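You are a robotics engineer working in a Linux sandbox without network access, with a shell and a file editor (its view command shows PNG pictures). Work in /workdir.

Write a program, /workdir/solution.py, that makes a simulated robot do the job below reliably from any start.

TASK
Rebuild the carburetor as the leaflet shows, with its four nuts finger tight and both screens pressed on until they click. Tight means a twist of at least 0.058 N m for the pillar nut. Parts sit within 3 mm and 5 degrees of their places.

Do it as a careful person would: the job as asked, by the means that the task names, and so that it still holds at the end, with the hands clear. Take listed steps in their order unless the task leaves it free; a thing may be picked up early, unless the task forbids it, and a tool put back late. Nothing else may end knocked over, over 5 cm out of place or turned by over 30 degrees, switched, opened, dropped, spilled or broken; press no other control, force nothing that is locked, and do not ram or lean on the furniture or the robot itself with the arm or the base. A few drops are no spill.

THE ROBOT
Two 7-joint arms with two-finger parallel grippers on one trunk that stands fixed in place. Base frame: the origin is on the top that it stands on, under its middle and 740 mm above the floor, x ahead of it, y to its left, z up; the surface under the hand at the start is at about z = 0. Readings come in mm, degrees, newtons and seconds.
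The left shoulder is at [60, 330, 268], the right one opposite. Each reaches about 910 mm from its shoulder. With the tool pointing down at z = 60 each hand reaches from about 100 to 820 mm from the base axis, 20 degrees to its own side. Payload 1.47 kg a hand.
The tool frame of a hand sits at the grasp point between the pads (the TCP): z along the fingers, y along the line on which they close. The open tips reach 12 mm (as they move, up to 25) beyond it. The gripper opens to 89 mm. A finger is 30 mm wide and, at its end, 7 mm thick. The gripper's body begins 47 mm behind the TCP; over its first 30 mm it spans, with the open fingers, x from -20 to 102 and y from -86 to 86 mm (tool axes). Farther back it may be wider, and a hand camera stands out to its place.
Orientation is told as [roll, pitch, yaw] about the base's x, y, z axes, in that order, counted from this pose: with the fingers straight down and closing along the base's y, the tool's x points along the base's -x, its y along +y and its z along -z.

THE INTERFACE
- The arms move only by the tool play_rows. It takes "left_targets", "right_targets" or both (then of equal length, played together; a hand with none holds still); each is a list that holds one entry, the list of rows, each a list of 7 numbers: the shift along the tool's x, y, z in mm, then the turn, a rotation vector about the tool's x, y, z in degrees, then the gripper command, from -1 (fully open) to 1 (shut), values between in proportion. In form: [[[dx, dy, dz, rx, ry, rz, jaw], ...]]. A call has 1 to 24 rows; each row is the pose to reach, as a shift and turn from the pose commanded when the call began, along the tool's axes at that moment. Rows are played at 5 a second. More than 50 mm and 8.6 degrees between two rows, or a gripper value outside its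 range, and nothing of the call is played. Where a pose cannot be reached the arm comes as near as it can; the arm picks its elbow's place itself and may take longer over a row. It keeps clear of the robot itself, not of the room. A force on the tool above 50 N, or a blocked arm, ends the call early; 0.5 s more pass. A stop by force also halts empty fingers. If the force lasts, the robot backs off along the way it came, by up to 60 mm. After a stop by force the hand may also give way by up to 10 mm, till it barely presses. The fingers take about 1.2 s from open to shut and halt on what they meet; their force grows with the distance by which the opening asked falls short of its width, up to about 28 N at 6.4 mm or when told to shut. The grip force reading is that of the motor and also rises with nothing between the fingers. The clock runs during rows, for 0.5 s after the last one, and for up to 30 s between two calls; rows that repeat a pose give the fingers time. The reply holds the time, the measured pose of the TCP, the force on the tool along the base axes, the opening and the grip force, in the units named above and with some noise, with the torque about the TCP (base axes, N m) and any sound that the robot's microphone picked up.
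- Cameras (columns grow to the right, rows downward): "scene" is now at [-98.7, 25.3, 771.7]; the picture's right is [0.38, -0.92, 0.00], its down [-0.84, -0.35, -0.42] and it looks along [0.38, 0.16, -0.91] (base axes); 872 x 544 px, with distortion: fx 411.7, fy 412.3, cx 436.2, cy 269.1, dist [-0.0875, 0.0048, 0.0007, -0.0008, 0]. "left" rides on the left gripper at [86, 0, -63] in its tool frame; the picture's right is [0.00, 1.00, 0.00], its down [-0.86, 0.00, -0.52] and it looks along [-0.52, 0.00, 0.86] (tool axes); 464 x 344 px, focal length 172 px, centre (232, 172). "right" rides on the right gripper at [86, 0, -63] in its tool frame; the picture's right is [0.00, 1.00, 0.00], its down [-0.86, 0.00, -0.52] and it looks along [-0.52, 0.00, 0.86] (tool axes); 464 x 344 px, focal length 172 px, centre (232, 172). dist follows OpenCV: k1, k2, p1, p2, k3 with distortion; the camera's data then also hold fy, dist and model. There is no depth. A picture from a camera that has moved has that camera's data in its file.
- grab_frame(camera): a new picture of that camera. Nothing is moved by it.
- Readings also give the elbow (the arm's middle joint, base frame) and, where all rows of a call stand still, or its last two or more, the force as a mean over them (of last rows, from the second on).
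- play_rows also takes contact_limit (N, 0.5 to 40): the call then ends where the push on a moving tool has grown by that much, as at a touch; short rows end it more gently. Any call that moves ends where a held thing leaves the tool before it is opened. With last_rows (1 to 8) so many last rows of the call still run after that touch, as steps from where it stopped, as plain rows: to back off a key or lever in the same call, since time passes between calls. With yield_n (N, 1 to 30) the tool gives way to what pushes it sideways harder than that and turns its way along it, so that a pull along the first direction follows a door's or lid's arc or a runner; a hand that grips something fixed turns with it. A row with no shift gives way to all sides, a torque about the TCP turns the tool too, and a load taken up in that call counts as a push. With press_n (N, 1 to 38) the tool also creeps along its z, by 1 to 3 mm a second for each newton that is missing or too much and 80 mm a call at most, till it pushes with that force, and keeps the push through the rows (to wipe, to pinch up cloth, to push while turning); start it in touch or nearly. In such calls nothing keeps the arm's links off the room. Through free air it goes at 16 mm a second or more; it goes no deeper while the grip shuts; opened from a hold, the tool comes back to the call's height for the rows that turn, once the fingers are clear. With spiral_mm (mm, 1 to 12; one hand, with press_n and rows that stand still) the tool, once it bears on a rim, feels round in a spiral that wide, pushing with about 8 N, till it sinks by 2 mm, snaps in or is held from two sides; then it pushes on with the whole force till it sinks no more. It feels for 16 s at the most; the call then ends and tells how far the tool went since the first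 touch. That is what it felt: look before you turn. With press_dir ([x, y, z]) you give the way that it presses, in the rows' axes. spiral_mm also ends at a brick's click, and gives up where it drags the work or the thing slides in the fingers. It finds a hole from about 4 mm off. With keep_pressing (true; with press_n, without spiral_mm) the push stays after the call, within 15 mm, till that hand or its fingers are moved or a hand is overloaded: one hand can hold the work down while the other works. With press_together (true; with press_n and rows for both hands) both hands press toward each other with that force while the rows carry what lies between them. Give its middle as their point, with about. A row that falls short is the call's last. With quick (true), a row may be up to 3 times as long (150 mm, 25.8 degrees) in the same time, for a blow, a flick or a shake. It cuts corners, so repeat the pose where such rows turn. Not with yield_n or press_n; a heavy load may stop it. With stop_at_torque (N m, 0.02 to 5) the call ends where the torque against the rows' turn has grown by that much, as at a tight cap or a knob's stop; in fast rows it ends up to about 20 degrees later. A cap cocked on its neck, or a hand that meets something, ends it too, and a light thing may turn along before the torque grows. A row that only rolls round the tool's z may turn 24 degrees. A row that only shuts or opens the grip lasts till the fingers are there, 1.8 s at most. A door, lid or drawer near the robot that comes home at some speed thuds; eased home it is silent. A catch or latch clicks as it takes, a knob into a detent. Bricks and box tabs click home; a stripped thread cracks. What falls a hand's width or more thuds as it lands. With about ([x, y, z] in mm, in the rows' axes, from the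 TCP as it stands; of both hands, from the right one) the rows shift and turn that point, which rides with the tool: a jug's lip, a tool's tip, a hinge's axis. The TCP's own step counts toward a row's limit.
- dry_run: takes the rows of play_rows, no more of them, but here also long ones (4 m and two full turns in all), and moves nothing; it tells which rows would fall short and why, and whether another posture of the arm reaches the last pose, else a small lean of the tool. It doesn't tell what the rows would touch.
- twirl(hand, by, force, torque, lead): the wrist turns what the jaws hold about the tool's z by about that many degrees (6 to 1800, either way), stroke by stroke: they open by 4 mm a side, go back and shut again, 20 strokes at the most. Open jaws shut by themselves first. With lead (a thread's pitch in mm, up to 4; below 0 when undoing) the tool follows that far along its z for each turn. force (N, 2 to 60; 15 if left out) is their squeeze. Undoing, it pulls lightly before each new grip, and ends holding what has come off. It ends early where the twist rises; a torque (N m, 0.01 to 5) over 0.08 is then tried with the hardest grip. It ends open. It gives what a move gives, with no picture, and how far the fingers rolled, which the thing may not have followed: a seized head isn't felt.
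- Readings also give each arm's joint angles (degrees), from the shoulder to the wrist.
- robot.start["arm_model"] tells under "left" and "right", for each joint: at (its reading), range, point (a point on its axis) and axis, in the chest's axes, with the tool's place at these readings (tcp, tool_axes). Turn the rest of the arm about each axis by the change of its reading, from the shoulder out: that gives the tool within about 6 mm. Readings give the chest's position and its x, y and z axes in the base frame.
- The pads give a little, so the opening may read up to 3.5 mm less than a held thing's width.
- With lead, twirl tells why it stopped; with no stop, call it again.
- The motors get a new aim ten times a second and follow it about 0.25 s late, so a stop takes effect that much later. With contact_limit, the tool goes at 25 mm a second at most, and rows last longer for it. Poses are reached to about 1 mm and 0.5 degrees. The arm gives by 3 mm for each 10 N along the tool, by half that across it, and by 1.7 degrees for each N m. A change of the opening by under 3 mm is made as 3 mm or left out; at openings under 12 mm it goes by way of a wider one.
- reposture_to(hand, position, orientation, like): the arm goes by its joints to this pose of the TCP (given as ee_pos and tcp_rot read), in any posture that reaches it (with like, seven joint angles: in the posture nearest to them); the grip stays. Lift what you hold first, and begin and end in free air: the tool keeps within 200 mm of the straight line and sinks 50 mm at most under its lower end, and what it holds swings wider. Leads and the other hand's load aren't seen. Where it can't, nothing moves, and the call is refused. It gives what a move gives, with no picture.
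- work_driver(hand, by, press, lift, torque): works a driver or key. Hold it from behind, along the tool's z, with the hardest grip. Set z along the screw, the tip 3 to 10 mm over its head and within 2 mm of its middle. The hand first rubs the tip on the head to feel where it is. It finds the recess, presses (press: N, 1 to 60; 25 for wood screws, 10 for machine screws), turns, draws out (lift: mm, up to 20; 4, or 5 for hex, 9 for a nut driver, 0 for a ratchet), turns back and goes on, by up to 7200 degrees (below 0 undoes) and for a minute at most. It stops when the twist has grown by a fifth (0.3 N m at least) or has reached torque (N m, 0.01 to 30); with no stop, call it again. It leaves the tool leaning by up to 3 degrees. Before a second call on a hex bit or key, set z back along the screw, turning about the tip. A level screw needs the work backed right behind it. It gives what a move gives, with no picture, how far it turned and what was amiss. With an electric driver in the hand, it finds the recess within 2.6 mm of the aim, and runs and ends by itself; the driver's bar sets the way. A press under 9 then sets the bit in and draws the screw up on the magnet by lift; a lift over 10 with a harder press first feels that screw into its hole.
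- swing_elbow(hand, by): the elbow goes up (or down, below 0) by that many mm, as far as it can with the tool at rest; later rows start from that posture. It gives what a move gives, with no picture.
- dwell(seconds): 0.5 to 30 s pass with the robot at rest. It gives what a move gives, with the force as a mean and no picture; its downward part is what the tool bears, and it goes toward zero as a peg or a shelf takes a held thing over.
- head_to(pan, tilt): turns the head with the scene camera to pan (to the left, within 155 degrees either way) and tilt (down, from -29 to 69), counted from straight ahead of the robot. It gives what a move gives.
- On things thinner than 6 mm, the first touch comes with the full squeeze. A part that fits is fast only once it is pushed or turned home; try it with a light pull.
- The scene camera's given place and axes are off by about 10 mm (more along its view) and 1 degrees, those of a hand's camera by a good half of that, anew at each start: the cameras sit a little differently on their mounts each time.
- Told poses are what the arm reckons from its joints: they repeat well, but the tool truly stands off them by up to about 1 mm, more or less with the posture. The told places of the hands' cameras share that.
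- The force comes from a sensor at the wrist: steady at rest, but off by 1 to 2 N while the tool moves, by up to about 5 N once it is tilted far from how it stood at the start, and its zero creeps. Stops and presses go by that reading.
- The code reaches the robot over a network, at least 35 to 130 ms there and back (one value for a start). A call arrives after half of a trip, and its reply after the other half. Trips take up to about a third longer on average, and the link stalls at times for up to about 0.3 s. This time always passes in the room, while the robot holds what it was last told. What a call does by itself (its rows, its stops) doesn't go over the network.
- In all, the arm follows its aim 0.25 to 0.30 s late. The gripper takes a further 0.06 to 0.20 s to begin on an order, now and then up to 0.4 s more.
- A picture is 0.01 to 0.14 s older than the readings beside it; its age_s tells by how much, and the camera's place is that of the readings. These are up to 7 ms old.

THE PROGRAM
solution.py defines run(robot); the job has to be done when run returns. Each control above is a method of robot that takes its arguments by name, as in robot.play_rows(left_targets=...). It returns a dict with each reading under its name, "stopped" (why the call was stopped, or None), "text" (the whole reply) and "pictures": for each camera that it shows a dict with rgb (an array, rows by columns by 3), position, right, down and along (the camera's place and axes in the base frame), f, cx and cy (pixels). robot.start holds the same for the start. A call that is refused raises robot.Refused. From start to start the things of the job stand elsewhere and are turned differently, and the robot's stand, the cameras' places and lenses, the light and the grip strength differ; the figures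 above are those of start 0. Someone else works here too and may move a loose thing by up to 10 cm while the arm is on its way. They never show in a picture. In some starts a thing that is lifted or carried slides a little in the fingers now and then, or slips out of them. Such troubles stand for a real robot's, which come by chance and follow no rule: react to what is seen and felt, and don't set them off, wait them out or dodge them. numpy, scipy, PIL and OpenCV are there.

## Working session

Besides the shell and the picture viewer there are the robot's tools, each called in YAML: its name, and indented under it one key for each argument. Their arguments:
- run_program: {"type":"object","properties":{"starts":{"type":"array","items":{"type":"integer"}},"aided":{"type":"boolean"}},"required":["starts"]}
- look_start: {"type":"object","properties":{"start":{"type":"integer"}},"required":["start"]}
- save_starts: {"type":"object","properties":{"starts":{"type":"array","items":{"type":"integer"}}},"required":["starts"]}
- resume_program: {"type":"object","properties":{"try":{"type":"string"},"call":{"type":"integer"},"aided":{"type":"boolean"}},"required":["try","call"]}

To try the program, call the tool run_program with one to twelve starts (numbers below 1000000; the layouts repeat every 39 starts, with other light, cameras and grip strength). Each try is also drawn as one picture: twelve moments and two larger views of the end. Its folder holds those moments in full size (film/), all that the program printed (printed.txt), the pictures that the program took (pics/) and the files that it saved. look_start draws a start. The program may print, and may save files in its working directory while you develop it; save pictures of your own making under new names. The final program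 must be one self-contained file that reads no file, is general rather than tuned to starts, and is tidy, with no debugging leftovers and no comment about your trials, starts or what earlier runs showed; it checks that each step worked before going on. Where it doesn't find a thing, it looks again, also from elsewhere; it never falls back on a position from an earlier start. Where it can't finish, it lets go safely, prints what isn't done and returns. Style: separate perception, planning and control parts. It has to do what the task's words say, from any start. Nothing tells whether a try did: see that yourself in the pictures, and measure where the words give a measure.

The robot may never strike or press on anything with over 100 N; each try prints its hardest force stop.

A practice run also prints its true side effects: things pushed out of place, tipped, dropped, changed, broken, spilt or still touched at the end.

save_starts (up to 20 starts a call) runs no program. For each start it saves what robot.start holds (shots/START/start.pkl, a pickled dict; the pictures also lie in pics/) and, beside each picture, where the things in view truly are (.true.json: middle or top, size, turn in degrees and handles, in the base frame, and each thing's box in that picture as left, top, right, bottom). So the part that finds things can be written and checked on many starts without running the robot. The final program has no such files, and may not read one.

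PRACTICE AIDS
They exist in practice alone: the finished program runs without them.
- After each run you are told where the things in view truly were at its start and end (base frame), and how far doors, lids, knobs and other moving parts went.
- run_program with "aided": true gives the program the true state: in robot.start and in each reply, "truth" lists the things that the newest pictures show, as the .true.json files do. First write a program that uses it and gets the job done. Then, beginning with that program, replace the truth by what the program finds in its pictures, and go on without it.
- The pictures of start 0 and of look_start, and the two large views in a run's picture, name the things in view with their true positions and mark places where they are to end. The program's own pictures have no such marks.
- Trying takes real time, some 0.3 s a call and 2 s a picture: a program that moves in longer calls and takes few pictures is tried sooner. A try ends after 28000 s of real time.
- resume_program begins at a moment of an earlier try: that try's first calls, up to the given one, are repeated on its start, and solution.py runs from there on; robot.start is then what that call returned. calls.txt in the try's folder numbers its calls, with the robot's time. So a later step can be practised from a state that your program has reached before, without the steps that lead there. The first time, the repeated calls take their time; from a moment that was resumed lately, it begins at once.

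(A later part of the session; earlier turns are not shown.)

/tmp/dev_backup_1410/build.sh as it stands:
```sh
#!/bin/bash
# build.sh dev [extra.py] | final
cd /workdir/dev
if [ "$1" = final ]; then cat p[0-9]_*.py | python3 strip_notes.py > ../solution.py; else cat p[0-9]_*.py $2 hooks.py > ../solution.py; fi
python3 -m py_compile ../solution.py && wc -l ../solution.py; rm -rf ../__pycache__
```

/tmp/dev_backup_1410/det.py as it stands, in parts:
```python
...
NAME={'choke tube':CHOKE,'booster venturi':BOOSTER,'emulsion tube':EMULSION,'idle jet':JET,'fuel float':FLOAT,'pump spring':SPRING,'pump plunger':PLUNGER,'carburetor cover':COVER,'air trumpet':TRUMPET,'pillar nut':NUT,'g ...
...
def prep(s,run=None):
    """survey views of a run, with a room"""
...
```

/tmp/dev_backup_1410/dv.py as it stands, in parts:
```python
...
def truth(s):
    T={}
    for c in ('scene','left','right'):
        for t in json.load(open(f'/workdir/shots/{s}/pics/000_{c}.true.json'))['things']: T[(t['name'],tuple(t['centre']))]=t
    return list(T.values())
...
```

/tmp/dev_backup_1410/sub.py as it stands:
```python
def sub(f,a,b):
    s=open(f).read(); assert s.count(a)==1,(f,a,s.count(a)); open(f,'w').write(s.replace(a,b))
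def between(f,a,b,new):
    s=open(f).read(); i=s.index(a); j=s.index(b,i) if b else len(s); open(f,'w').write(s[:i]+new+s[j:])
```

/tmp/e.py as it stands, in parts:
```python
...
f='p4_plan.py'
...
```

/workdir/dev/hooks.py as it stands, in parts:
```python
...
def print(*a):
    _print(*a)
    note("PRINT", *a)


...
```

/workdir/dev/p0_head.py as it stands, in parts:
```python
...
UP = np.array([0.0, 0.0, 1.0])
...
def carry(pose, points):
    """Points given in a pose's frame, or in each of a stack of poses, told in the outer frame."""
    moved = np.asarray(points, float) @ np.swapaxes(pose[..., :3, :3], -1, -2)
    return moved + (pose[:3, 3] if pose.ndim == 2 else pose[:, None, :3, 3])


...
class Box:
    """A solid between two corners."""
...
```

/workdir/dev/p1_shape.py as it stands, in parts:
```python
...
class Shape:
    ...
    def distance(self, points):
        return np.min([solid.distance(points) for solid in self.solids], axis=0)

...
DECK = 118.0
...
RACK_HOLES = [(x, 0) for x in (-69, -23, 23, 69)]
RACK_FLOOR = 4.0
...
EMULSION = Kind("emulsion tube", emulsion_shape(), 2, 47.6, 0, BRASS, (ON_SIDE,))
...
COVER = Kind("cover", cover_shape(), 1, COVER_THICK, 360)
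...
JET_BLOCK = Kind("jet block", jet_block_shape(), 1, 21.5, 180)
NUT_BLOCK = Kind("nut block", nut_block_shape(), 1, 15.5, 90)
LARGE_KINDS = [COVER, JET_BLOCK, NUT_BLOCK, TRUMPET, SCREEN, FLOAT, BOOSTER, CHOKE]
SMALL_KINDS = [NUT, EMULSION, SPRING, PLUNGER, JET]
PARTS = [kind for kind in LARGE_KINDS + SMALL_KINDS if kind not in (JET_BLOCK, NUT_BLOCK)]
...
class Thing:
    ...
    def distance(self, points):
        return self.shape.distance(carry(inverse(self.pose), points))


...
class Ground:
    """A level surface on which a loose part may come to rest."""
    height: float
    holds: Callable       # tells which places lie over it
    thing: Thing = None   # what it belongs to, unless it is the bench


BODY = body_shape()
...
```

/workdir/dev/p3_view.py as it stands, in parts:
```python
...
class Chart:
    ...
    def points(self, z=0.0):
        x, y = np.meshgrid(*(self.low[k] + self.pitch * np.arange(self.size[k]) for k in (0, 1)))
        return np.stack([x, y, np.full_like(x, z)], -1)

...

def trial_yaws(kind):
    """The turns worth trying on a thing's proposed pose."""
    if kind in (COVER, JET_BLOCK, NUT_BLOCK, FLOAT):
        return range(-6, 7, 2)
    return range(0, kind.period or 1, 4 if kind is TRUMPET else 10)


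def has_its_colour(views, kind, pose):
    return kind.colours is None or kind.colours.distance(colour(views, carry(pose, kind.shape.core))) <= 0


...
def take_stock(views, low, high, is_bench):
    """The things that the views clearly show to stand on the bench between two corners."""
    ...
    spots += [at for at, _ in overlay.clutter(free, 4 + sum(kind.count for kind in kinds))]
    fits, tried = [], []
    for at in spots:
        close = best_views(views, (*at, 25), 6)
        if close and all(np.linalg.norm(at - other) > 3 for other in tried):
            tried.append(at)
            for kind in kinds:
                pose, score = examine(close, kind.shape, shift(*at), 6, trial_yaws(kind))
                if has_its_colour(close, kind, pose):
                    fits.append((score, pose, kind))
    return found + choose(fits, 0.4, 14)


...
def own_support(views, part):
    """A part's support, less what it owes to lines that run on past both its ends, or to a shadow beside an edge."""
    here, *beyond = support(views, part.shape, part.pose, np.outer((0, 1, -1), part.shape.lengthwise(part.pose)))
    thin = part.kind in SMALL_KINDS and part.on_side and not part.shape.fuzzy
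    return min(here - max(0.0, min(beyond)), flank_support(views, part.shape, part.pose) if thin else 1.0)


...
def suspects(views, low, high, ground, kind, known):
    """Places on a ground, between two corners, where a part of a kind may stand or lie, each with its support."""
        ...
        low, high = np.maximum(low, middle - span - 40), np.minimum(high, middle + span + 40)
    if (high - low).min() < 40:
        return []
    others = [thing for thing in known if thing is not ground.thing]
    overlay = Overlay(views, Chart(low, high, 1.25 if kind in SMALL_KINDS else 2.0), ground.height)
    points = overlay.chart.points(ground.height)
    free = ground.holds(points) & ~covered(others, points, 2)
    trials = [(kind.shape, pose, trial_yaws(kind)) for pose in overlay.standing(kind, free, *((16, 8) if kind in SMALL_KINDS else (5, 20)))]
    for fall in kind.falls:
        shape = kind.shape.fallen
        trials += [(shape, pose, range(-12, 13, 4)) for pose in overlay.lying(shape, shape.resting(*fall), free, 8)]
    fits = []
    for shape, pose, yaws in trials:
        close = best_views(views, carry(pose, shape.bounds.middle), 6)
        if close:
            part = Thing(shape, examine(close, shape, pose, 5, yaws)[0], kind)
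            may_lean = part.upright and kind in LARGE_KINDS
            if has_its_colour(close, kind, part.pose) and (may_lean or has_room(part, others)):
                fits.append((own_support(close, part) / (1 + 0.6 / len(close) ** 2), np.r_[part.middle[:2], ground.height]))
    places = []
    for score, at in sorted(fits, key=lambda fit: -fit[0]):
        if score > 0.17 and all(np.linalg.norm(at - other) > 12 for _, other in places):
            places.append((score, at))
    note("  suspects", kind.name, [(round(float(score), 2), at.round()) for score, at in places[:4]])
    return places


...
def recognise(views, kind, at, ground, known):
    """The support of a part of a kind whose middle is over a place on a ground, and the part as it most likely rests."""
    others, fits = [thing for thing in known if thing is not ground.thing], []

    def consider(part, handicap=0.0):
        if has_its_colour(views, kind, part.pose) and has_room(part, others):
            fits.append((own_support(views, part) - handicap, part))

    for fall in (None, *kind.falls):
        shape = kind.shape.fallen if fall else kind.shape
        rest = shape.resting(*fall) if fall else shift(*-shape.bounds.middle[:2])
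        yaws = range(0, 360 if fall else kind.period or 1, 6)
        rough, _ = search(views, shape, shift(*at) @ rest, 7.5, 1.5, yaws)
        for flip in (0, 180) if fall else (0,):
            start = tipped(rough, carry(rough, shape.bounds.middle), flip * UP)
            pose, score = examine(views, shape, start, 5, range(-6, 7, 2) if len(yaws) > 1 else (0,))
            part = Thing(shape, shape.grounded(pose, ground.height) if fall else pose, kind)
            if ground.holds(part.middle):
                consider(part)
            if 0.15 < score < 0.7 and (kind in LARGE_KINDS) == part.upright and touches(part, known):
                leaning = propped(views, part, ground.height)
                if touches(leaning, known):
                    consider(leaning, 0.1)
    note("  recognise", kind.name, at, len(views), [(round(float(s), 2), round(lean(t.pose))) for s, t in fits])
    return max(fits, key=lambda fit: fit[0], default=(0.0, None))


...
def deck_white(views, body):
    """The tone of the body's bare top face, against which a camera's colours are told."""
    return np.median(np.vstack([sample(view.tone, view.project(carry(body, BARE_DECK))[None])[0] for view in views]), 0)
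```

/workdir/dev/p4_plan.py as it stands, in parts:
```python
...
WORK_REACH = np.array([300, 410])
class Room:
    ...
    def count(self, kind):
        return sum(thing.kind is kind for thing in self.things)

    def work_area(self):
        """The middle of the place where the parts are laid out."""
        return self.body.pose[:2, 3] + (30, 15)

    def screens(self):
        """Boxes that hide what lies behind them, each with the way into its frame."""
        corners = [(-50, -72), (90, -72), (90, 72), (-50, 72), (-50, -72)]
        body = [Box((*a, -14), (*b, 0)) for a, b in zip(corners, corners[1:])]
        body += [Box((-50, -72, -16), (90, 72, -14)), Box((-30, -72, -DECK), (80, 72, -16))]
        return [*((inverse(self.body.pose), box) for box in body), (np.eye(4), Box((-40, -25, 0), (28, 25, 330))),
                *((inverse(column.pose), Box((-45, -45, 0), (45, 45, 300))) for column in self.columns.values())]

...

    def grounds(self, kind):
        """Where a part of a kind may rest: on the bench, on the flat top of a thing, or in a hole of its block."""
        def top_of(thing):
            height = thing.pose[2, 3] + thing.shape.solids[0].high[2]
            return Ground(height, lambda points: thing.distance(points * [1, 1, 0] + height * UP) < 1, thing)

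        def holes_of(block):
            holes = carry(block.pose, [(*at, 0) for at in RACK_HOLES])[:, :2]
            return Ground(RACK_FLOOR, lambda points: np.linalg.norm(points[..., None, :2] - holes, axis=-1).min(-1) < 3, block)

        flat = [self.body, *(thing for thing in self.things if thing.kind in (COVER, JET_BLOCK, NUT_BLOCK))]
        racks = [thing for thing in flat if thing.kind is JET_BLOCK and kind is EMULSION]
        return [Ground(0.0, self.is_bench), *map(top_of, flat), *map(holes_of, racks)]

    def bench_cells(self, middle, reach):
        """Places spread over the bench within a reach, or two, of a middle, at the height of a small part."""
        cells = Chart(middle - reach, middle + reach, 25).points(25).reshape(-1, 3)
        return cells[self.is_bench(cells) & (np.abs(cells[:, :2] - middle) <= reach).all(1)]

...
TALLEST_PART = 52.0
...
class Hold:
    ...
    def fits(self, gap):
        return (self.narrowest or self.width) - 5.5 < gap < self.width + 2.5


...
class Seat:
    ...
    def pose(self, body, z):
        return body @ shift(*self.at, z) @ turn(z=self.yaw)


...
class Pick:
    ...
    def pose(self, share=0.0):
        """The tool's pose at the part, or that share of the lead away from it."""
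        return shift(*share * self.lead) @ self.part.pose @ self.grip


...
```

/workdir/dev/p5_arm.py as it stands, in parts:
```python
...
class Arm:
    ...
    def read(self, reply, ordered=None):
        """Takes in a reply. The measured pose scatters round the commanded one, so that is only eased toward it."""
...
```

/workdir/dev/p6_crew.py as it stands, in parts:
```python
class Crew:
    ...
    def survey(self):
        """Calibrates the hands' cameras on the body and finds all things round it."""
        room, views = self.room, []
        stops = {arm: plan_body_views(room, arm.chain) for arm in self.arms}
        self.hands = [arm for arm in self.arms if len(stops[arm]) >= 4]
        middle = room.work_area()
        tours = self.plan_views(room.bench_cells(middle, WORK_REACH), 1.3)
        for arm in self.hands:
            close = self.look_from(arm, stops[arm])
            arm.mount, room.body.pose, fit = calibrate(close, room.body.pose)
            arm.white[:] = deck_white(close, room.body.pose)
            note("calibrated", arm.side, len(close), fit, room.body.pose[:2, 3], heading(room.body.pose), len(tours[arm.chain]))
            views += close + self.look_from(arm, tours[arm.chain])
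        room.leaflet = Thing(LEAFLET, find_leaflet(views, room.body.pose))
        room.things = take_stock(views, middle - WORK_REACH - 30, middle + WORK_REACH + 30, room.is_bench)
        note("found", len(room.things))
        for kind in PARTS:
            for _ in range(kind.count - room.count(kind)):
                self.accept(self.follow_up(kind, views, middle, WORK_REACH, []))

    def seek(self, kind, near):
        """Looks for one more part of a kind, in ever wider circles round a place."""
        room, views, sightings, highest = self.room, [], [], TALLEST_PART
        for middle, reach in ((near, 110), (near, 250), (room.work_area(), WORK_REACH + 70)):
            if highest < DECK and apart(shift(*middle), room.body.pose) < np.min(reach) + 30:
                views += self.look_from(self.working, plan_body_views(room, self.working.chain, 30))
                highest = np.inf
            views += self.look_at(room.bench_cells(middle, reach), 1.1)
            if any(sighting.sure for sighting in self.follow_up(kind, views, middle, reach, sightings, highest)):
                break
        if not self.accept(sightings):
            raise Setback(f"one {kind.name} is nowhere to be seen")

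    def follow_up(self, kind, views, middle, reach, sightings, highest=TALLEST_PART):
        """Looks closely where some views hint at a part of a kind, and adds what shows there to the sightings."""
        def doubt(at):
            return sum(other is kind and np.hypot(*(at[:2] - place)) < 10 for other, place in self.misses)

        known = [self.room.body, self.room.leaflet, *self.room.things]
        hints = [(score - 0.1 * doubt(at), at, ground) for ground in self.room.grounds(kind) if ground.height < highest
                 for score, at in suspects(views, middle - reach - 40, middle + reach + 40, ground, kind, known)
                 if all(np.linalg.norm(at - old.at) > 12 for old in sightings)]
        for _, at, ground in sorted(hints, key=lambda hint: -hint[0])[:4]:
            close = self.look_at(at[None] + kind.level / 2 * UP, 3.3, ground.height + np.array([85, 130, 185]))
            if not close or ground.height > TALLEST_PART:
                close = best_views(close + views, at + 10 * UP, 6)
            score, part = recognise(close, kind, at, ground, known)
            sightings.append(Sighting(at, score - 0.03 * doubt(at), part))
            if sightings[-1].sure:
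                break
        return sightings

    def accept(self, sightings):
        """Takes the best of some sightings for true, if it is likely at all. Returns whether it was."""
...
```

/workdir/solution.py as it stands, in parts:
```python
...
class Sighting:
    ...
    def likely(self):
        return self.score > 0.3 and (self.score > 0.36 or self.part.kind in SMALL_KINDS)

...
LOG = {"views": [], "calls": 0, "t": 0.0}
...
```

View /tmp/m.png

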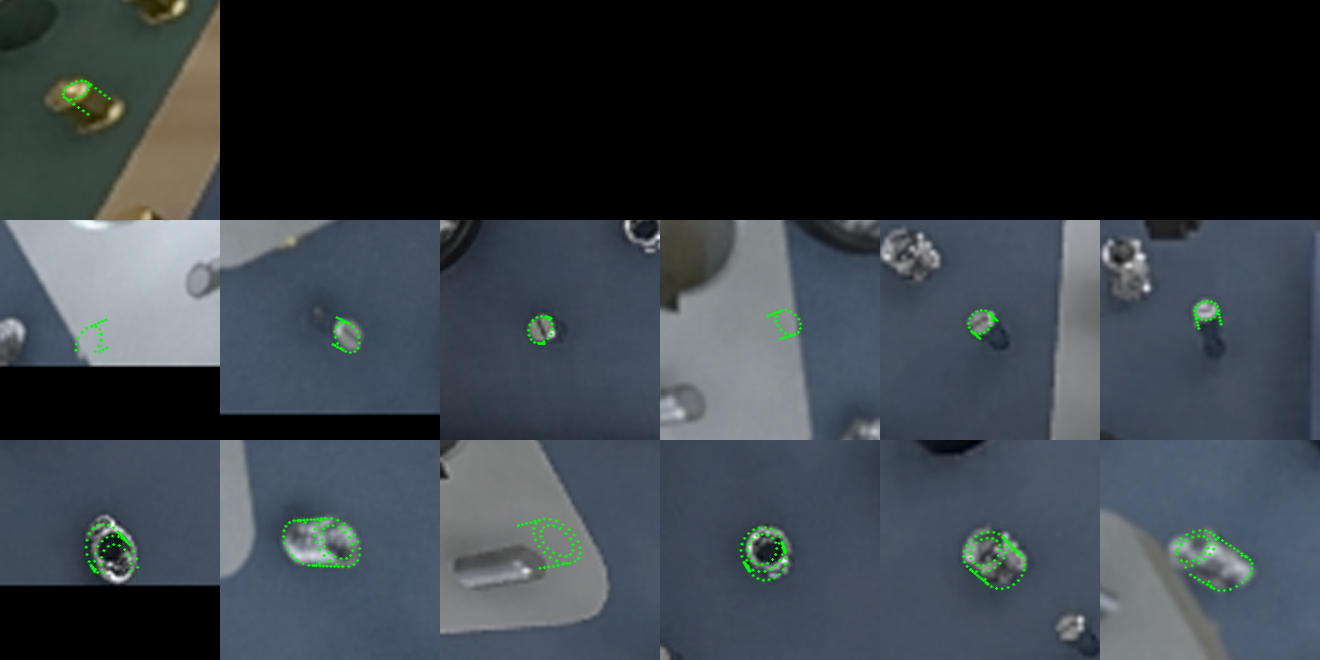

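```bash
cd /workdir; grep -h "recognise pump spring\|FOUND pump spring\|INJECTED.*spring" runs/03[3-6]_start*/notes.txt | sed 's/np.float64//g' | cut -c1-170 | head -70; cat dev/sub.py
```

```text
[74 163s]   recognise pump spring [169.45 -74.23] 2 [((0.69), 0), ((0.39), 90), ((0.38), 90)]
[74 163s] FOUND pump spring [169.78 -74.04  10.16] 0 0.69
[68 156s]   recognise pump spring [165.33 -45.45] 2 [((0.35), 0), ((0.46), 90), ((0.47), 90)]
[68 156s] FOUND pump spring [164.73 -45.37   6.48] 90 0.47
[355 761s]   recognise pump spring [153.19  72.  ] 2 [((0.03), 0), ((0.11), 90), ((0.11), 90)]
[359 770s]   recognise pump spring [193.64  59.66] 2 [((0.07), 0), ((0.15), 90), ((0.15), 90)]
[363 775s]   recognise pump spring [197.22  37.52] 2 [((0.05), 0), ((0.2), 90), ((0.12), 90)]
[390 833s]   recognise pump spring [342.81 152.23] 2 []
[397 847s]   recognise pump spring [ 56.01 189.37] 3 [((0.14), 0)]
[405 860s]   recognise pump spring [ 25.84 193.02] 4 [((0.08), 0), ((0.16), 90), ((0.15), 90)]
[454 937s]   recognise pump spring [ 500.08 -292.55] 2 [((0.53), 0), ((0.34), 90), ((0.3), 90)]
[454 937s] FOUND pump spring [ 499.39 -292.66    9.98] 0 0.53
[736 1487s] INJECTED pump spring [260.5  55.2  92.4]
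[753 1528s]   recognise pump spring [213.87  32.63] 2 [((0.19), 0), ((0.35), 90), ((0.31), 90)]
[757 1533s]   recognise pump spring [141.11  71.4 ] 2 [((0.07), 0), ((0.31), 90), ((0.3), 90)]
[763 1547s]   recognise pump spring [265.75 133.75] 2 [((0.05), 0), ((0.3), 90), ((0.28), 90)]
[791 1597s]   recognise pump spring [193.35  34.05] 2 []
[795 1601s]   recognise pump spring [ 294.33 -159.49] 2 [((0.02), 0), ((-0.03), 90), ((-0.03), 90)]
[802 1620s]   recognise pump spring [183.95  97.9 ] 2 [((0.04), 0)]
[851 1713s]   recognise pump spring [470.2  747.03] 2 [((0.04), 0), ((0.14), 90), ((0.07), 90)]
[851 1713s] FOUND pump spring [215.41  32.98   6.53] 90 0.35
[619 1291s] INJECTED pump spring [ 404.2 -131.   102.1]
[634 1327s]   recognise pump spring [538.91  16.22] 2 [((0.07), 0), ((0.04), 90), ((0.03), 90)]
[639 1339s]   recognise pump spring [ 431.74 -166.44] 2 [((0.21), 0), ((0.47), 90), ((0.43), 90)]
[639 1339s] FOUND pump spring [ 431.76 -166.27    6.07] 90 0.47
[343 677s] INJECTED pump spring [193.5 102.  138.6]
[362 726s]   recognise pump spring [159.43 113.51] 2 [((0.22), 0), ((0.5), 90), ((0.47), 90)]
[362 726s] FOUND pump spring [159.18 115.57   6.89] 90 0.5
[404 809s]   recognise pump spring [201.08 -83.82] 2 [((0.64), 0), ((0.33), 90), ((0.32), 90)]
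[404 809s] FOUND pump spring [200.71 -83.94  10.45] 0 0.64
[265 477s] INJECTED pump spring [313.3  57.2  94.5]
[280 506s]   recognise pump spring [220.   183.37] 3 [((0.29), 90), ((0.28), 90)]
[284 514s]   recognise pump spring [419.91  23.69] 2 [((0.02), 0)]
[288 523s]   recognise pump spring [172.19 196.42] 2 [((0.19), 0), ((0.01), 90), ((0.01), 90)]
[314 564s]   recognise pump spring [266.65 -68.52] 2 [((0.17), 0), ((0.39), 90), ((0.38), 90)]
[318 569s]   recognise pump spring [508.74  45.5 ] 2 []
[322 574s]   recognise pump spring [ 336.57 -110.2 ] 2 [((0.05), 0), ((0.0), 90), ((0.02), 90)]
[364 641s]   recognise pump spring [423.7  792.81] 2 [((0.12), 0), ((0.24), 90), ((0.24), 90)]
[368 647s]   recognise pump spring [511.21 475.93] 2 [((0.05), 0), ((0.11), 90), ((0.09), 90)]
[372 651s]   recognise pump spring [500.42 549.7 ] 2 [((0.27), 0)]
[372 651s] FOUND pump spring [265.61 -68.32   7.34] 90 0.39
[68 161s]   recognise pump spring [165.13 -45.19] 2 [((0.37), 0), ((0.45), 90), ((0.47), 90)]
[68 161s] FOUND pump spring [163.43 -46.83   6.55] 90 0.47
[71 147s]   recognise pump spring [245.2  176.88   5.95] 2 [(0.17, 0), (0.34, 90), (0.26, 81), (0.34, 90), (0.26, 85)]
[75 154s]   recognise pump spring [432.73 222.4   15.  ] 2 [(0.1, 0), (0.41, 90), (0.34, 83), (0.39, 90), (0.33, 67)]
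[79 160s]   recognise pump spring [244.39 155.14   5.95] 2 [(0.01, 0), (0.53, 90), (0.48, 61), (0.49, 90), (0.48, 59)]
[79 160s] FOUND pump spring [249.92 156.11  12.54] 90 0.53
[69 160s]   recognise pump spring [ 315.72 -115.5     0.  ] 3 []
[76 178s]   recognise pump spring [ 500.11 -292.65    0.  ] 2 [(0.5, 0), (0.36, 90), (0.34, 90)]
[76 178s] FOUND pump spring [ 499.38 -292.63    9.88] 0 0.5
def sub(f,a,b):
    s=open(f).read(); assert s.count(a)==1,(f,a,s.count(a)); open(f,'w').write(s.replace(a,b))
def between(f,a,b,new):
    s=open(f).read(); i=s.index(a); j=s.index(b,i) if b else len(s); open(f,'w').write(s[:i]+new+s[j:])
```

```bash
cd /workdir/dev; cp -r /workdir/dev /tmp/dev_backup_1520; cat > /tmp/a.py <<'E'
exec(open('sub.py').read())
sub('p1_shape.py','''    holds: Callable       # tells which places lie over it
    thing: Thing = None   # what it belongs to, unless it is the bench
''','''    holds: Callable       # tells which places lie over it
    falls: tuple          # the ways other than upright in which the part is looked for there
    thing: Thing = None   # what it belongs to, unless it is the bench
''')
sub('p3_view.py','''    for fall in kind.falls:
        shape = kind.shape.fallen
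        trials''','''    for fall in ground.falls:
        shape = kind.shape.fallen
        trials''')
sub('p3_view.py','for fall in (None, *kind.falls):','for fall in (None, *ground.falls):')
sub('p3_view.py','''                if has_its_colour(close, kind, pose):
                    fits.append((score, pose, kind))''','''                if has_its_colour(close, kind, pose):
                    fits.append((score * trust(close), pose, kind))''')
sub('p3_view.py','own_support(close, part) / (1 + 0.6 / len(close) ** 2)','own_support(close, part) * trust(close)')
sub('p3_view.py','''def trial_yaws(kind):''','''def trust(views):
    """The share of a support that counts, since few views bear out a small shape by chance."""
    return 1 / (1 + 0.6 / len(views) ** 2)


def trial_yaws(kind):''')
sub('p4_plan.py','''        corners = [(-50, -72), (90, -72), (90, 72), (-50, 72), (-50, -72)]
        body = [Box((*a, -14), (*b, 0)) for a, b in zip(corners, corners[1:])]
        body += [Box((-50, -72, -16), (90, 72, -14)), Box((-30, -72, -DECK), (80, 72, -16))]''','''        corners = [(-54, -76), (94, -76), (94, 76), (-54, 76), (-54, -76)]
        body = [Box((*a, -14), (*b, 0)) for a, b in zip(corners, corners[1:])]
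        body += [Box((-54, -76, -16), (94, 76, -14)), Box((-30, -72, -DECK), (80, 72, -16))]''')
between('p4_plan.py','        def top_of(thing):','    def bench_cells','''        def top_of(thing):
            height = thing.pose[2, 3] + thing.shape.solids[0].high[2]
            return Ground(height, lambda points: thing.distance(points * [1, 1, 0] + height * UP) < 1,
                          () if kind.shape.coiled else kind.falls, thing)

        def holes_of(block):
            holes = carry(block.pose, [(*at, 0) for at in RACK_HOLES])[:, :2]
            return Ground(RACK_FLOOR, lambda points: np.linalg.norm(points[..., None, :2] - holes, axis=-1).min(-1) < 3,
                          (), block)

        flat = [self.body, *(thing for thing in self.things if thing.kind in (COVER, JET_BLOCK, NUT_BLOCK))]
        racks = [thing for thing in flat if thing.kind is JET_BLOCK and kind is EMULSION]
        return [Ground(0.0, self.is_bench, kind.falls), *map(holes_of, racks), *map(top_of, flat)]

''')
sub('p6_crew.py','''            arm.white[:] = deck_white(close, room.body.pose)
''','''            arm.white[:] = deck_white(close, room.body.pose)
            for view in close:
                view.screens += room.screens()
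''')
sub('p6_crew.py','''            for _ in range(kind.count - room.count(kind)):
                self.accept(self.follow_up(kind, views, middle, WORK_REACH, []))
''','''            laid_out = [replace(ground, falls=()) for ground in room.grounds(kind) if ground.height <= RACK_FLOOR]
            for _ in range(kind.count - room.count(kind)):
                self.accept(self.follow_up(kind, views, middle, WORK_REACH, laid_out, []))
''')
sub('p6_crew.py','''            if any(sighting.sure for sighting in self.follow_up(kind, views, middle, reach, sightings, highest)):
''','''            grounds = [ground for ground in room.grounds(kind) if ground.height < highest]
            if any(sighting.sure for sighting in self.follow_up(kind, views, middle, reach, grounds, sightings)):
''')
sub('p6_crew.py','def follow_up(self, kind, views, middle, reach, sightings, highest=TALLEST_PART):','def follow_up(self, kind, views, middle, reach, grounds, sightings):')
sub('p6_crew.py','for ground in self.room.grounds(kind) if ground.height < highest\n','for ground in grounds\n')
sub('p6_crew.py','''            if sightings[-1].sure:
''','''            if sightings[-1].sure and not part.shape.fuzzy:
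''')
E
python3 - < /tmp/a.py; cat > /tmp/b.py <<'E'
exec(open('det.py').read())
def note(*a): pass
runs=eval(sys.argv[1])
for run in runs:
    s=int(run.split('start')[1])
    room,C,V=prep(s,run); t0=time.time(); m=room.work_area(); b=room.body.pose
    F=take_stock(V,m-WORK_REACH-30,m+WORK_REACH+30,room.is_bench)
    bad=[]
    for t in truth(s):
        k=NAME.get(t['name']); 
        if k is None: continue
        d=[np.linalg.norm(carry(f.pose,(20*(k is COVER),0,0))[:2]-t['centre'][:2]) for f in F if f.kind is k]
        if min(d,default=99)>2.8: bad.append((k.name,t['centre'][:2],round(float(min(d,default=99)),1)))
    miss={k.name:k.count-sum(f.kind is k for f in F) for k in LARGE_KINDS+SMALL_KINDS if sum(f.kind is k for f in F)<k.count}
    print(run,f'{time.time()-t0:.0f}s','BAD',bad,'MISS',miss,flush=True)
E
(python3 - "['036_start%d'%s for s in (4,7,12,19,2,9)]+['035_start%d'%s for s in (5,11,16)]+['021_start%d'%s for s in (0,10)]" < /tmp/b.py > /tmp/o1.txt 2>&1 &
python3 - "['033_start%d'%s for s in (3,6,7,8,12,14,15,17,4)]+['021_start13','009_start1','009_start18']" < /tmp/b.py > /tmp/o2.txt 2>&1; wait); cat /tmp/o1.txt /tmp/o2.txt
```

```text
036_start4 17s BAD [('pump spring', [277.0, -132.0], 99.0)] MISS {'pump spring': 1}
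036_start7 17s BAD [('pump spring', [500.0, -293.0], 99.0)] MISS {'pump spring': 1}
036_start12 16s BAD [] MISS {}
036_start19 16s BAD [] MISS {}
036_start2 17s BAD [] MISS {}
036_start9 16s BAD [] MISS {}
035_start5 17s BAD [('pillar nut', [171.0, 360.0], 74.2)] MISS {'pillar nut': 1}
035_start11 16s BAD [] MISS {}
035_start16 16s BAD [] MISS {}
021_start0 16s BAD [('pump spring', [127.0, -155.0], 99.0)] MISS {'pump spring': 1}
021_start10 16s BAD [('emulsion tube', [503.0, -123.0], 47.0), ('idle jet', [574.0, -240.0], 337.0)] MISS {'emulsion tube': 1, 'idle jet': 1}
033_start3 17s BAD [] MISS {}
033_start6 16s BAD [] MISS {}
033_start7 17s BAD [('pump spring', [500.0, -293.0], 99.0)] MISS {'pump spring': 1}
033_start8 16s BAD [] MISS {}
033_start12 16s BAD [('pump spring', [170.0, -74.0], 99.0)] MISS {'pump spring': 1}
033_start14 17s BAD [] MISS {}
033_start15 15s BAD [] MISS {}
033_start17 15s BAD [] MISS {}
033_start4 16s BAD [('pump spring', [277.0, -132.0], 99.0)] MISS {'pump spring': 1}
021_start13 16s BAD [] MISS {}
009_start1 17s BAD [] MISS {}
009_start18 17s BAD [('idle jet', [245.0, 322.0], 241.9)] MISS {'idle jet': 1}
```

```bash
cd /workdir/dev; cat > /tmp/b.py <<'E'
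exec(open('det.py').read())
for run in eval(sys.argv[1]):
    s=int(run.split('start')[1])
    room,C,V=prep(s,run); m=room.work_area(); b=room.body.pose
    room.things=take_stock(V,m-WORK_REACH-30,m+WORK_REACH+30,room.is_bench)
    for kind in PARTS:
        if room.count(kind)<kind.count:
            print(run,kind.name,[t['centre'] for t in truth(s) if NAME.get(t['name']) is kind])
            for g in room.grounds(kind):
                if g.height<=RACK_FLOOR: suspects(V,m-WORK_REACH-40,m+WORK_REACH+40,replace(g,falls=()),kind,[room.body,room.leaflet,*room.things])
E
(python3 - "['036_start4','036_start7','035_start5','021_start0']" < /tmp/b.py > /tmp/o1.txt 2>&1 &
python3 - "['021_start10','033_start12','009_start18','033_start4']" < /tmp/b.py > /tmp/o2.txt 2>&1; wait); cat /tmp/o1.txt /tmp/o2.txt
```

```text
036_start4 pump spring [[277.0, -132.0, 10.0]]
  suspects pump spring [(0.4, array([ 279., -131.,    0.])), (0.18, array([167., 310.,   0.]))]
036_start7 pump spring [[500.0, -293.0, 10.0]]
  suspects pump spring [(0.38, array([ 500., -293.,    0.]))]
035_start5 pillar nut [[171.0, 360.0, 7.0], [192.0, 431.0, 25.0]]
  suspects pillar nut []
021_start0 pump spring [[127.0, -155.0, 10.0]]
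  suspects pump spring [(0.37, array([ 127., -155.,    0.])), (0.21, array([185., 476.,   0.])), (0.19, array([ 45., 416.,   0.]))]
021_start10 emulsion tube [[503.0, -77.0, 28.0], [503.0, -123.0, 28.0]]
  suspects emulsion tube [(0.17, array([200., 438.,   0.]))]
  suspects emulsion tube [(0.26, array([ 504., -124.,    4.]))]
021_start10 idle jet [[574.0, -240.0, 14.0], [286.0, -66.0, 14.0]]
  suspects idle jet [(0.36, array([ 575., -240.,    0.])), (0.19, array([206., -24.,   0.])), (0.18, array([ 380., -377.,    0.]))]
033_start12 pump spring [[170.0, -74.0, 10.0]]
  suspects pump spring [(0.39, array([169., -74.,   0.])), (0.26, array([411., 188.,   0.])), (0.25, array([424., 192.,   0.]))]
009_start18 idle jet [[245.0, 322.0, 14.0], [482.0, 272.0, 14.0]]
  suspects idle jet [(0.34, array([245., 323.,   0.])), (0.32, array([426., 338.,   0.])), (0.31, array([281., 191.,   0.])), (0.27, array([504., 394.,   0.]))]
033_start4 pump spring [[277.0, -132.0, 10.0]]
  suspects pump spring [(0.45, array([ 278., -132.,    0.])), (0.21, array([ 437., -309.,    0.])), (0.18, array([167., 311.,   0.]))]
```

```bash
cd /workdir/dev; grep -n "note(\|LOG\[" p*.py | cut -c1-200
```

```text
p3_view.py:454:    note("  suspects", kind.name, [(round(float(score), 2), at.round()) for score, at in places[:4]])
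p3_view.py:507:    note("  recognise", kind.name, at, len(views), [(round(float(s), 2), round(lean(t.pose))) for s, t in fits])
p3_view.py:524:    note("  seated", fitted[:3, 3] - pose[:3, 3], wrap(heading(fitted) - heading(pose)), score)
p3_view.py:552:    note(" seen", pose[:3, 3] - part.pose[:3, 3], wrap(heading(pose) - heading(part.pose)), score)
p3_view.py:568:    note("  in hand", score, drop[2], slid_score)
p5_arm.py:70:            note("  after slip", self.gap, self.load.width, LOG["reply"][self.side + "_gripper_force"])
p5_arm.py:119:            note("short", self.pose[:3, 3] - corners[-1][:3, 3], rotation_vector(self.pose @ inverse(corners[-1])), self.posture)
p5_arm.py:142:        note("  twirl", reply["text"][reply["text"].find("fingers rolled"):].replace("\n", " | ")[:200])
p5_arm.py:161:            note("  dry run:", text.replace("\n", " | ")[:230])
p6_crew.py:46:        note("UNWIND", arm.side, arm.posture, posture)
p6_crew.py:105:            note("calibrated", arm.side, len(close), fit, room.body.pose[:2, 3], heading(room.body.pose), len(tours[arm.chain]))
p6_crew.py:109:        note("found", len(room.things))
p6_crew.py:152:            note("FOUND", best.part.kind.name, best.part.middle, round(lean(best.part.pose)), best.score)
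p7_job.py:24:                note("SETBACK", self.crew.working.pose[:3, 3], self.crew.working.gap)
p7_job.py:110:                    note("PLAN", pick.part.kind.name, pick.part.pose[:2, 3].round(), arm.side, transfer.cost, pick.cost, "lean", round(lean(pick.pose())), round(lean(transfer.end)), "lea
p7_job.py:132:            note(" pushed", LOG["reply"]["stopped"], arm.pose[:3, 3] - transfer.end[:3, 3])
p7_job.py:159:            note(" closing again", arm.gap)
p7_job.py:163:        note(" gripped", arm.gap, LOG["reply"][arm.side + "_gripper_force"], arm.force, arm.pose[:3, 3] - pick.pose()[:3, 3])
p7_job.py:189:        note(" put down", (arm.pose @ arm.load.pose)[:3, 3] - goal[:3, 3], arm.force)
p7_job.py:199:        note(" site", (pose @ inverse(offset))[:3, 3] - self.room.body.pose[:3, 3], support([view], shape, pose)[0])
p7_job.py:215:        LOG["views"][-1].update(kind=kind.name, held=load.pose, role="hover")
p7_job.py:217:        note(" held", load.pose[:3, 3] - LOG["views"][-1]["held"][:3, 3], arm.gap)
p7_job.py:233:                note(" lowered", bool(LOG["reply"]["stopped"]), offset[:2, 3], (inverse(seat.pose(body, 0)) @ arm.pose @ load.pose)[:3, 3], arm.force)
p7_job.py:248:        LOG["views"][-1].update(kind=kind.name, seat=seat.pose(body, seat.home) @ spin, role="after")
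p7_job.py:253:            note(" cover offset", self.cover_offset[:3, 3], heading(self.cover_offset))
p7_job.py:272:        note("INSPECT", seat.kind.name, there)
p7_job.py:280:        note(" sunk?", width - arm.gap)
p7_job.py:333:            note(" after twirl", arm.pose[:3, 3] - start[:3, 3], wrap(heading(arm.pose) - heading(start)), arm.gap, arm.posture)
p7_job.py:342:        note(" nut proud", top - seat.home - NUT_HEIGHT, arm.force)
p7_job.py:353:        note(" touched", top)
p7_job.py:357:        note(" pressed", snapped, arm.pose[2, 3] - tip_reach(arm.gap) - DECK, arm.force, LOG["reply"].get("heard"))
p7_job.py:387:        note("checkpoint", fitter)
```

```bash
cd /workdir/dev; cat > /tmp/a.py <<'E'
exec(open('sub.py').read())
between('p4_plan.py','    def grounds(self, kind):','    def bench_cells','''    def grounds(self, kind, strayed):
        """Where a part of a kind may rest: on the bench, in a hole of its block or, once it has strayed, on a flat top.

        Much else looks like a spring on its side, so that is looked for only where it is likely.
        """
        def top_of(thing):
            height = thing.pose[2, 3] + thing.shape.solids[0].high[2]
            return Ground(height, lambda points: thing.distance(points * [1, 1, 0] + height * UP) < 1, plain, thing)

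        def holes_of(block):
            holes = carry(block.pose, [(*at, 0) for at in RACK_HOLES])[:, :2]
            return Ground(RACK_FLOOR, lambda points: np.linalg.norm(points[..., None, :2] - holes, axis=-1).min(-1) < 3, (), block)

        plain = () if kind.shape.coiled else kind.falls
        flat = [self.body, *(thing for thing in self.things if thing.kind in (COVER, JET_BLOCK, NUT_BLOCK))]
        racks = [holes_of(thing) for thing in flat if thing.kind is JET_BLOCK and kind is EMULSION]
        if strayed:
            return [Ground(0.0, self.is_bench, kind.falls), *racks, *map(top_of, flat)]
        return [Ground(0.0, self.is_bench, plain), *racks]

''')
sub('p6_crew.py','''            laid_out = [replace(ground, falls=()) for ground in room.grounds(kind) if ground.height <= RACK_FLOOR]
''','')
sub('p6_crew.py','WORK_REACH, laid_out, []))','WORK_REACH, room.grounds(kind, strayed=False), []))')
sub('p6_crew.py','room.grounds(kind) if ground.height < highest','room.grounds(kind, strayed=True) if ground.height < highest')
E
python3 - < /tmp/a.py
cat > strip_notes.py <<'E'
"""Removes the development statements (note(...), LOG[...]...) from the program on stdin."""
import ast, sys
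src = sys.stdin.read(); lines = src.split('\n'); tree = ast.parse(src); drop = set()
def dev(st):
    return isinstance(st, ast.Expr) and isinstance(st.value, ast.Call) and ast.unparse(st).startswith(('note(', 'LOG['))
for node in ast.walk(tree):
    if dev(node): drop |= set(range(node.lineno, node.end_lineno + 1))
    if isinstance(node, ast.If) and all(map(dev, node.body)) and not node.orelse: drop |= set(range(node.lineno, node.end_lineno + 1))
out = '\n'.join(l for k, l in enumerate(lines, 1) if k not in drop).rstrip('\n') + '\n'
assert 'note(' not in out and 'LOG' not in out
sys.stdout.write(out)
E
./build.sh final; cat > /tmp/u.py <<'E'
import ast,re,collections
src=open('/workdir/solution.py').read(); t=ast.parse(src)
defs=set()
for n in ast.walk(t):
    if isinstance(n,(ast.FunctionDef,ast.ClassDef)): defs.add(n.name)
    if isinstance(n,ast.Name) and isinstance(n.ctx,ast.Store): defs.add(n.id)
    if isinstance(n,ast.Attribute) and isinstance(n.ctx,ast.Store): defs.add(n.attr)
    if isinstance(n,ast.alias): defs.add(n.asname or n.name)
loads=collections.Counter()
for n in ast.walk(t):
    if isinstance(n,ast.Name) and isinstance(n.ctx,ast.Load): loads[n.id]+=1
    if isinstance(n,ast.Attribute) and isinstance(n.ctx,ast.Load): loads[n.attr]+=1
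print('unused',[d for d in defs if not loads[d]])
for f in ast.walk(t):
    if isinstance(f,ast.FunctionDef):
        st={n.id for n in ast.walk(f) if isinstance(n,ast.Name) and isinstance(n.ctx,ast.Store)}|{a.arg for a in f.args.args}
        ld={n.id for n in ast.walk(f) if isinstance(n,ast.Name) and isinstance(n.ctx,ast.Load)}
        if st-ld-{'_','self'}: print(f.name,st-ld-{'_','self'})
import builtins
args={a.arg for n in ast.walk(t) if isinstance(n,ast.arguments) for a in [*n.args,*n.kwonlyargs,*([n.vararg] if n.vararg else []),*([n.kwarg] if n.kwarg else [])]}
exc={n.name for n in ast.walk(t) if isinstance(n,ast.ExceptHandler)}
print('undefined',{n.id for n in ast.walk(t) if isinstance(n,ast.Name) and n.id not in defs|args|exc and not hasattr(builtins,n.id)})
print('long lines',[(k,len(l)) for k,l in enumerate(src.split('\n'),1) if len(l)>125])
E
python3 /tmp/u.py
```

```text
2457 ../solution.py
unused ['_']
find_leaflet {'total'}
survey {'fit'}
undefined set()
long lines [(291, 130), (433, 127), (746, 133), (917, 140), (1205, 131), (1253, 128), (1302, 126), (1427, 130), (1627, 126), (1689, 127), (1709, 126), (1756, 132)]
```

```bash
cd /workdir; grep -h calibrated runs/0[23]*/notes.txt | awk '{print $6}' | sort -n | head -5; for s in 12 14 15 17 19 2 3 4 6 7 8 9; do echo "== $s"; grep PRINT runs/033_start$s/notes.txt | cut -c1-150; done
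```

```text
0.66
0.92
0.93
0.93
0.93
== 12
[443 1086s] PRINT Setback: the pillar nut isn't on its stud.
[579 1337s] PRINT Setback: one pillar nut is nowhere to be seen.
[590 1359s] PRINT Setback: the left hand met something on its way down.
[604 1385s] PRINT Setback: the left hand met something on its way down.
[619 1413s] PRINT Setback: the left hand met something on its way down.
[636 1440s] PRINT Setback: the left hand met something on its way down.
[652 1475s] PRINT Setback: the left hand met something on its way down.
[667 1505s] PRINT Setback: the left hand met something on its way down.
[667 1505s] PRINT Stopped: the pillar nut could not be fitted. Not done: pillar nut, pillar nut, pillar nut, screen, screen.
== 14
[94 195s] PRINT Setback: the choke tube isn't where it was.
[601 1756s] PRINT The carburetor is rebuilt.
== 15
[376 642s] PRINT Setback: the left arm fell short of its aim.
[378 645s] PRINT Setback: the left arm fell short of its aim.
[527 1496s] PRINT Setback: the screen isn't where it was.
[585 1603s] PRINT The carburetor is rebuilt.
== 17
[512 1526s] PRINT The carburetor is rebuilt.
== 19
[34 59s] PRINT Setback: the left arm fell short of its aim.
[312 597s] PRINT Setback: the left hand met something on its way down.
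[315 605s] PRINT Setback: the left hand met something on its way down.
[318 611s] PRINT Setback: the left hand met something on its way down.
[321 618s] PRINT Setback: the left hand met something on its way down.
[324 623s] PRINT Setback: the left hand met something on its way down.
[327 629s] PRINT Setback: the left hand met something on its way down.
[566 1651s] PRINT The carburetor is rebuilt.
== 2
[224 420s] PRINT Setback: the float slipped out of the fingers.
[399 742s] PRINT Setback: the cover doesn't go in.
[454 857s] PRINT Setback: the left hand met something on its way down.
[457 864s] PRINT Setback: the left hand met something on its way down.
[460 870s] PRINT Setback: the left hand met something on its way down.
[463 876s] PRINT Setback: the left hand met something on its way down.
[466 882s] PRINT Setback: the left hand met something on its way down.
[469 888s] PRINT Setback: the left hand met something on its way down.
[622 1741s] PRINT Setback: the screen slipped out of the fingers.
[629 1756s] PRINT Setback: the screen isn't on its trumpet.
[636 1770s] PRINT Setback: the screen isn't on its trumpet.
[643 1782s] PRINT Setback: the screen isn't on its trumpet.
[650 1795s] PRINT Setback: the screen isn't on its trumpet.
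[657 1807s] PRINT Setback: the screen isn't on its trumpet.
[664 1820s] PRINT Setback: the screen isn't on its trumpet.
[671 1832s] PRINT Setback: the screen isn't on its trumpet.
[671 1832s] PRINT Stopped: the screen could not be fitted. Not done: screen, screen.
== 3
[611 1609s] PRINT The carburetor is rebuilt.
== 4
[127 249s] PRINT Setback: the booster venturi slipped out of the fingers.
[561 1650s] PRINT The carburetor is rebuilt.
== 6
[112 207s] PRINT Setback: the booster venturi slipped out of the fingers.
[305 539s] PRINT Setback: the cover slipped out of the fingers.
[347 616s] PRINT Setback: the cover slipped out of the fingers.
[368 653s] PRINT Setback: the left hand met something on its way down.
[518 1186s] PRINT Setback: the pillar nut slipped out of the fingers.
[679 1755s] PRINT Setback: the screen isn't where it was.
[741 1889s] PRINT The carburetor is rebuilt.
== 7
[152 327s] PRINT Setback: the booster venturi slipped out of the fingers.
[269 579s] PRINT Setback: the idle jet slipped out of the fingers.
[675 1607s] PRINT Setback: the pillar nut isn't on its stud.
[807 2077s] PRINT Setback: the pillar nut slipped out of the fingers.
[855 2186s] PRINT Setback: the pillar nut isn't where it was.
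[885 2253s] PRINT Stopped: the pillar nut could not be fitted. Not done: pillar nut, screen, screen.
== 8
[378 673s] PRINT Setback: the cover isn't where it was.
[619 1726s] PRINT Setback: the screen slipped out of the fingers.
[670 1825s] PRINT The carburetor is rebuilt.
== 9
[647 1782s] PRINT The carburetor is rebuilt.
```

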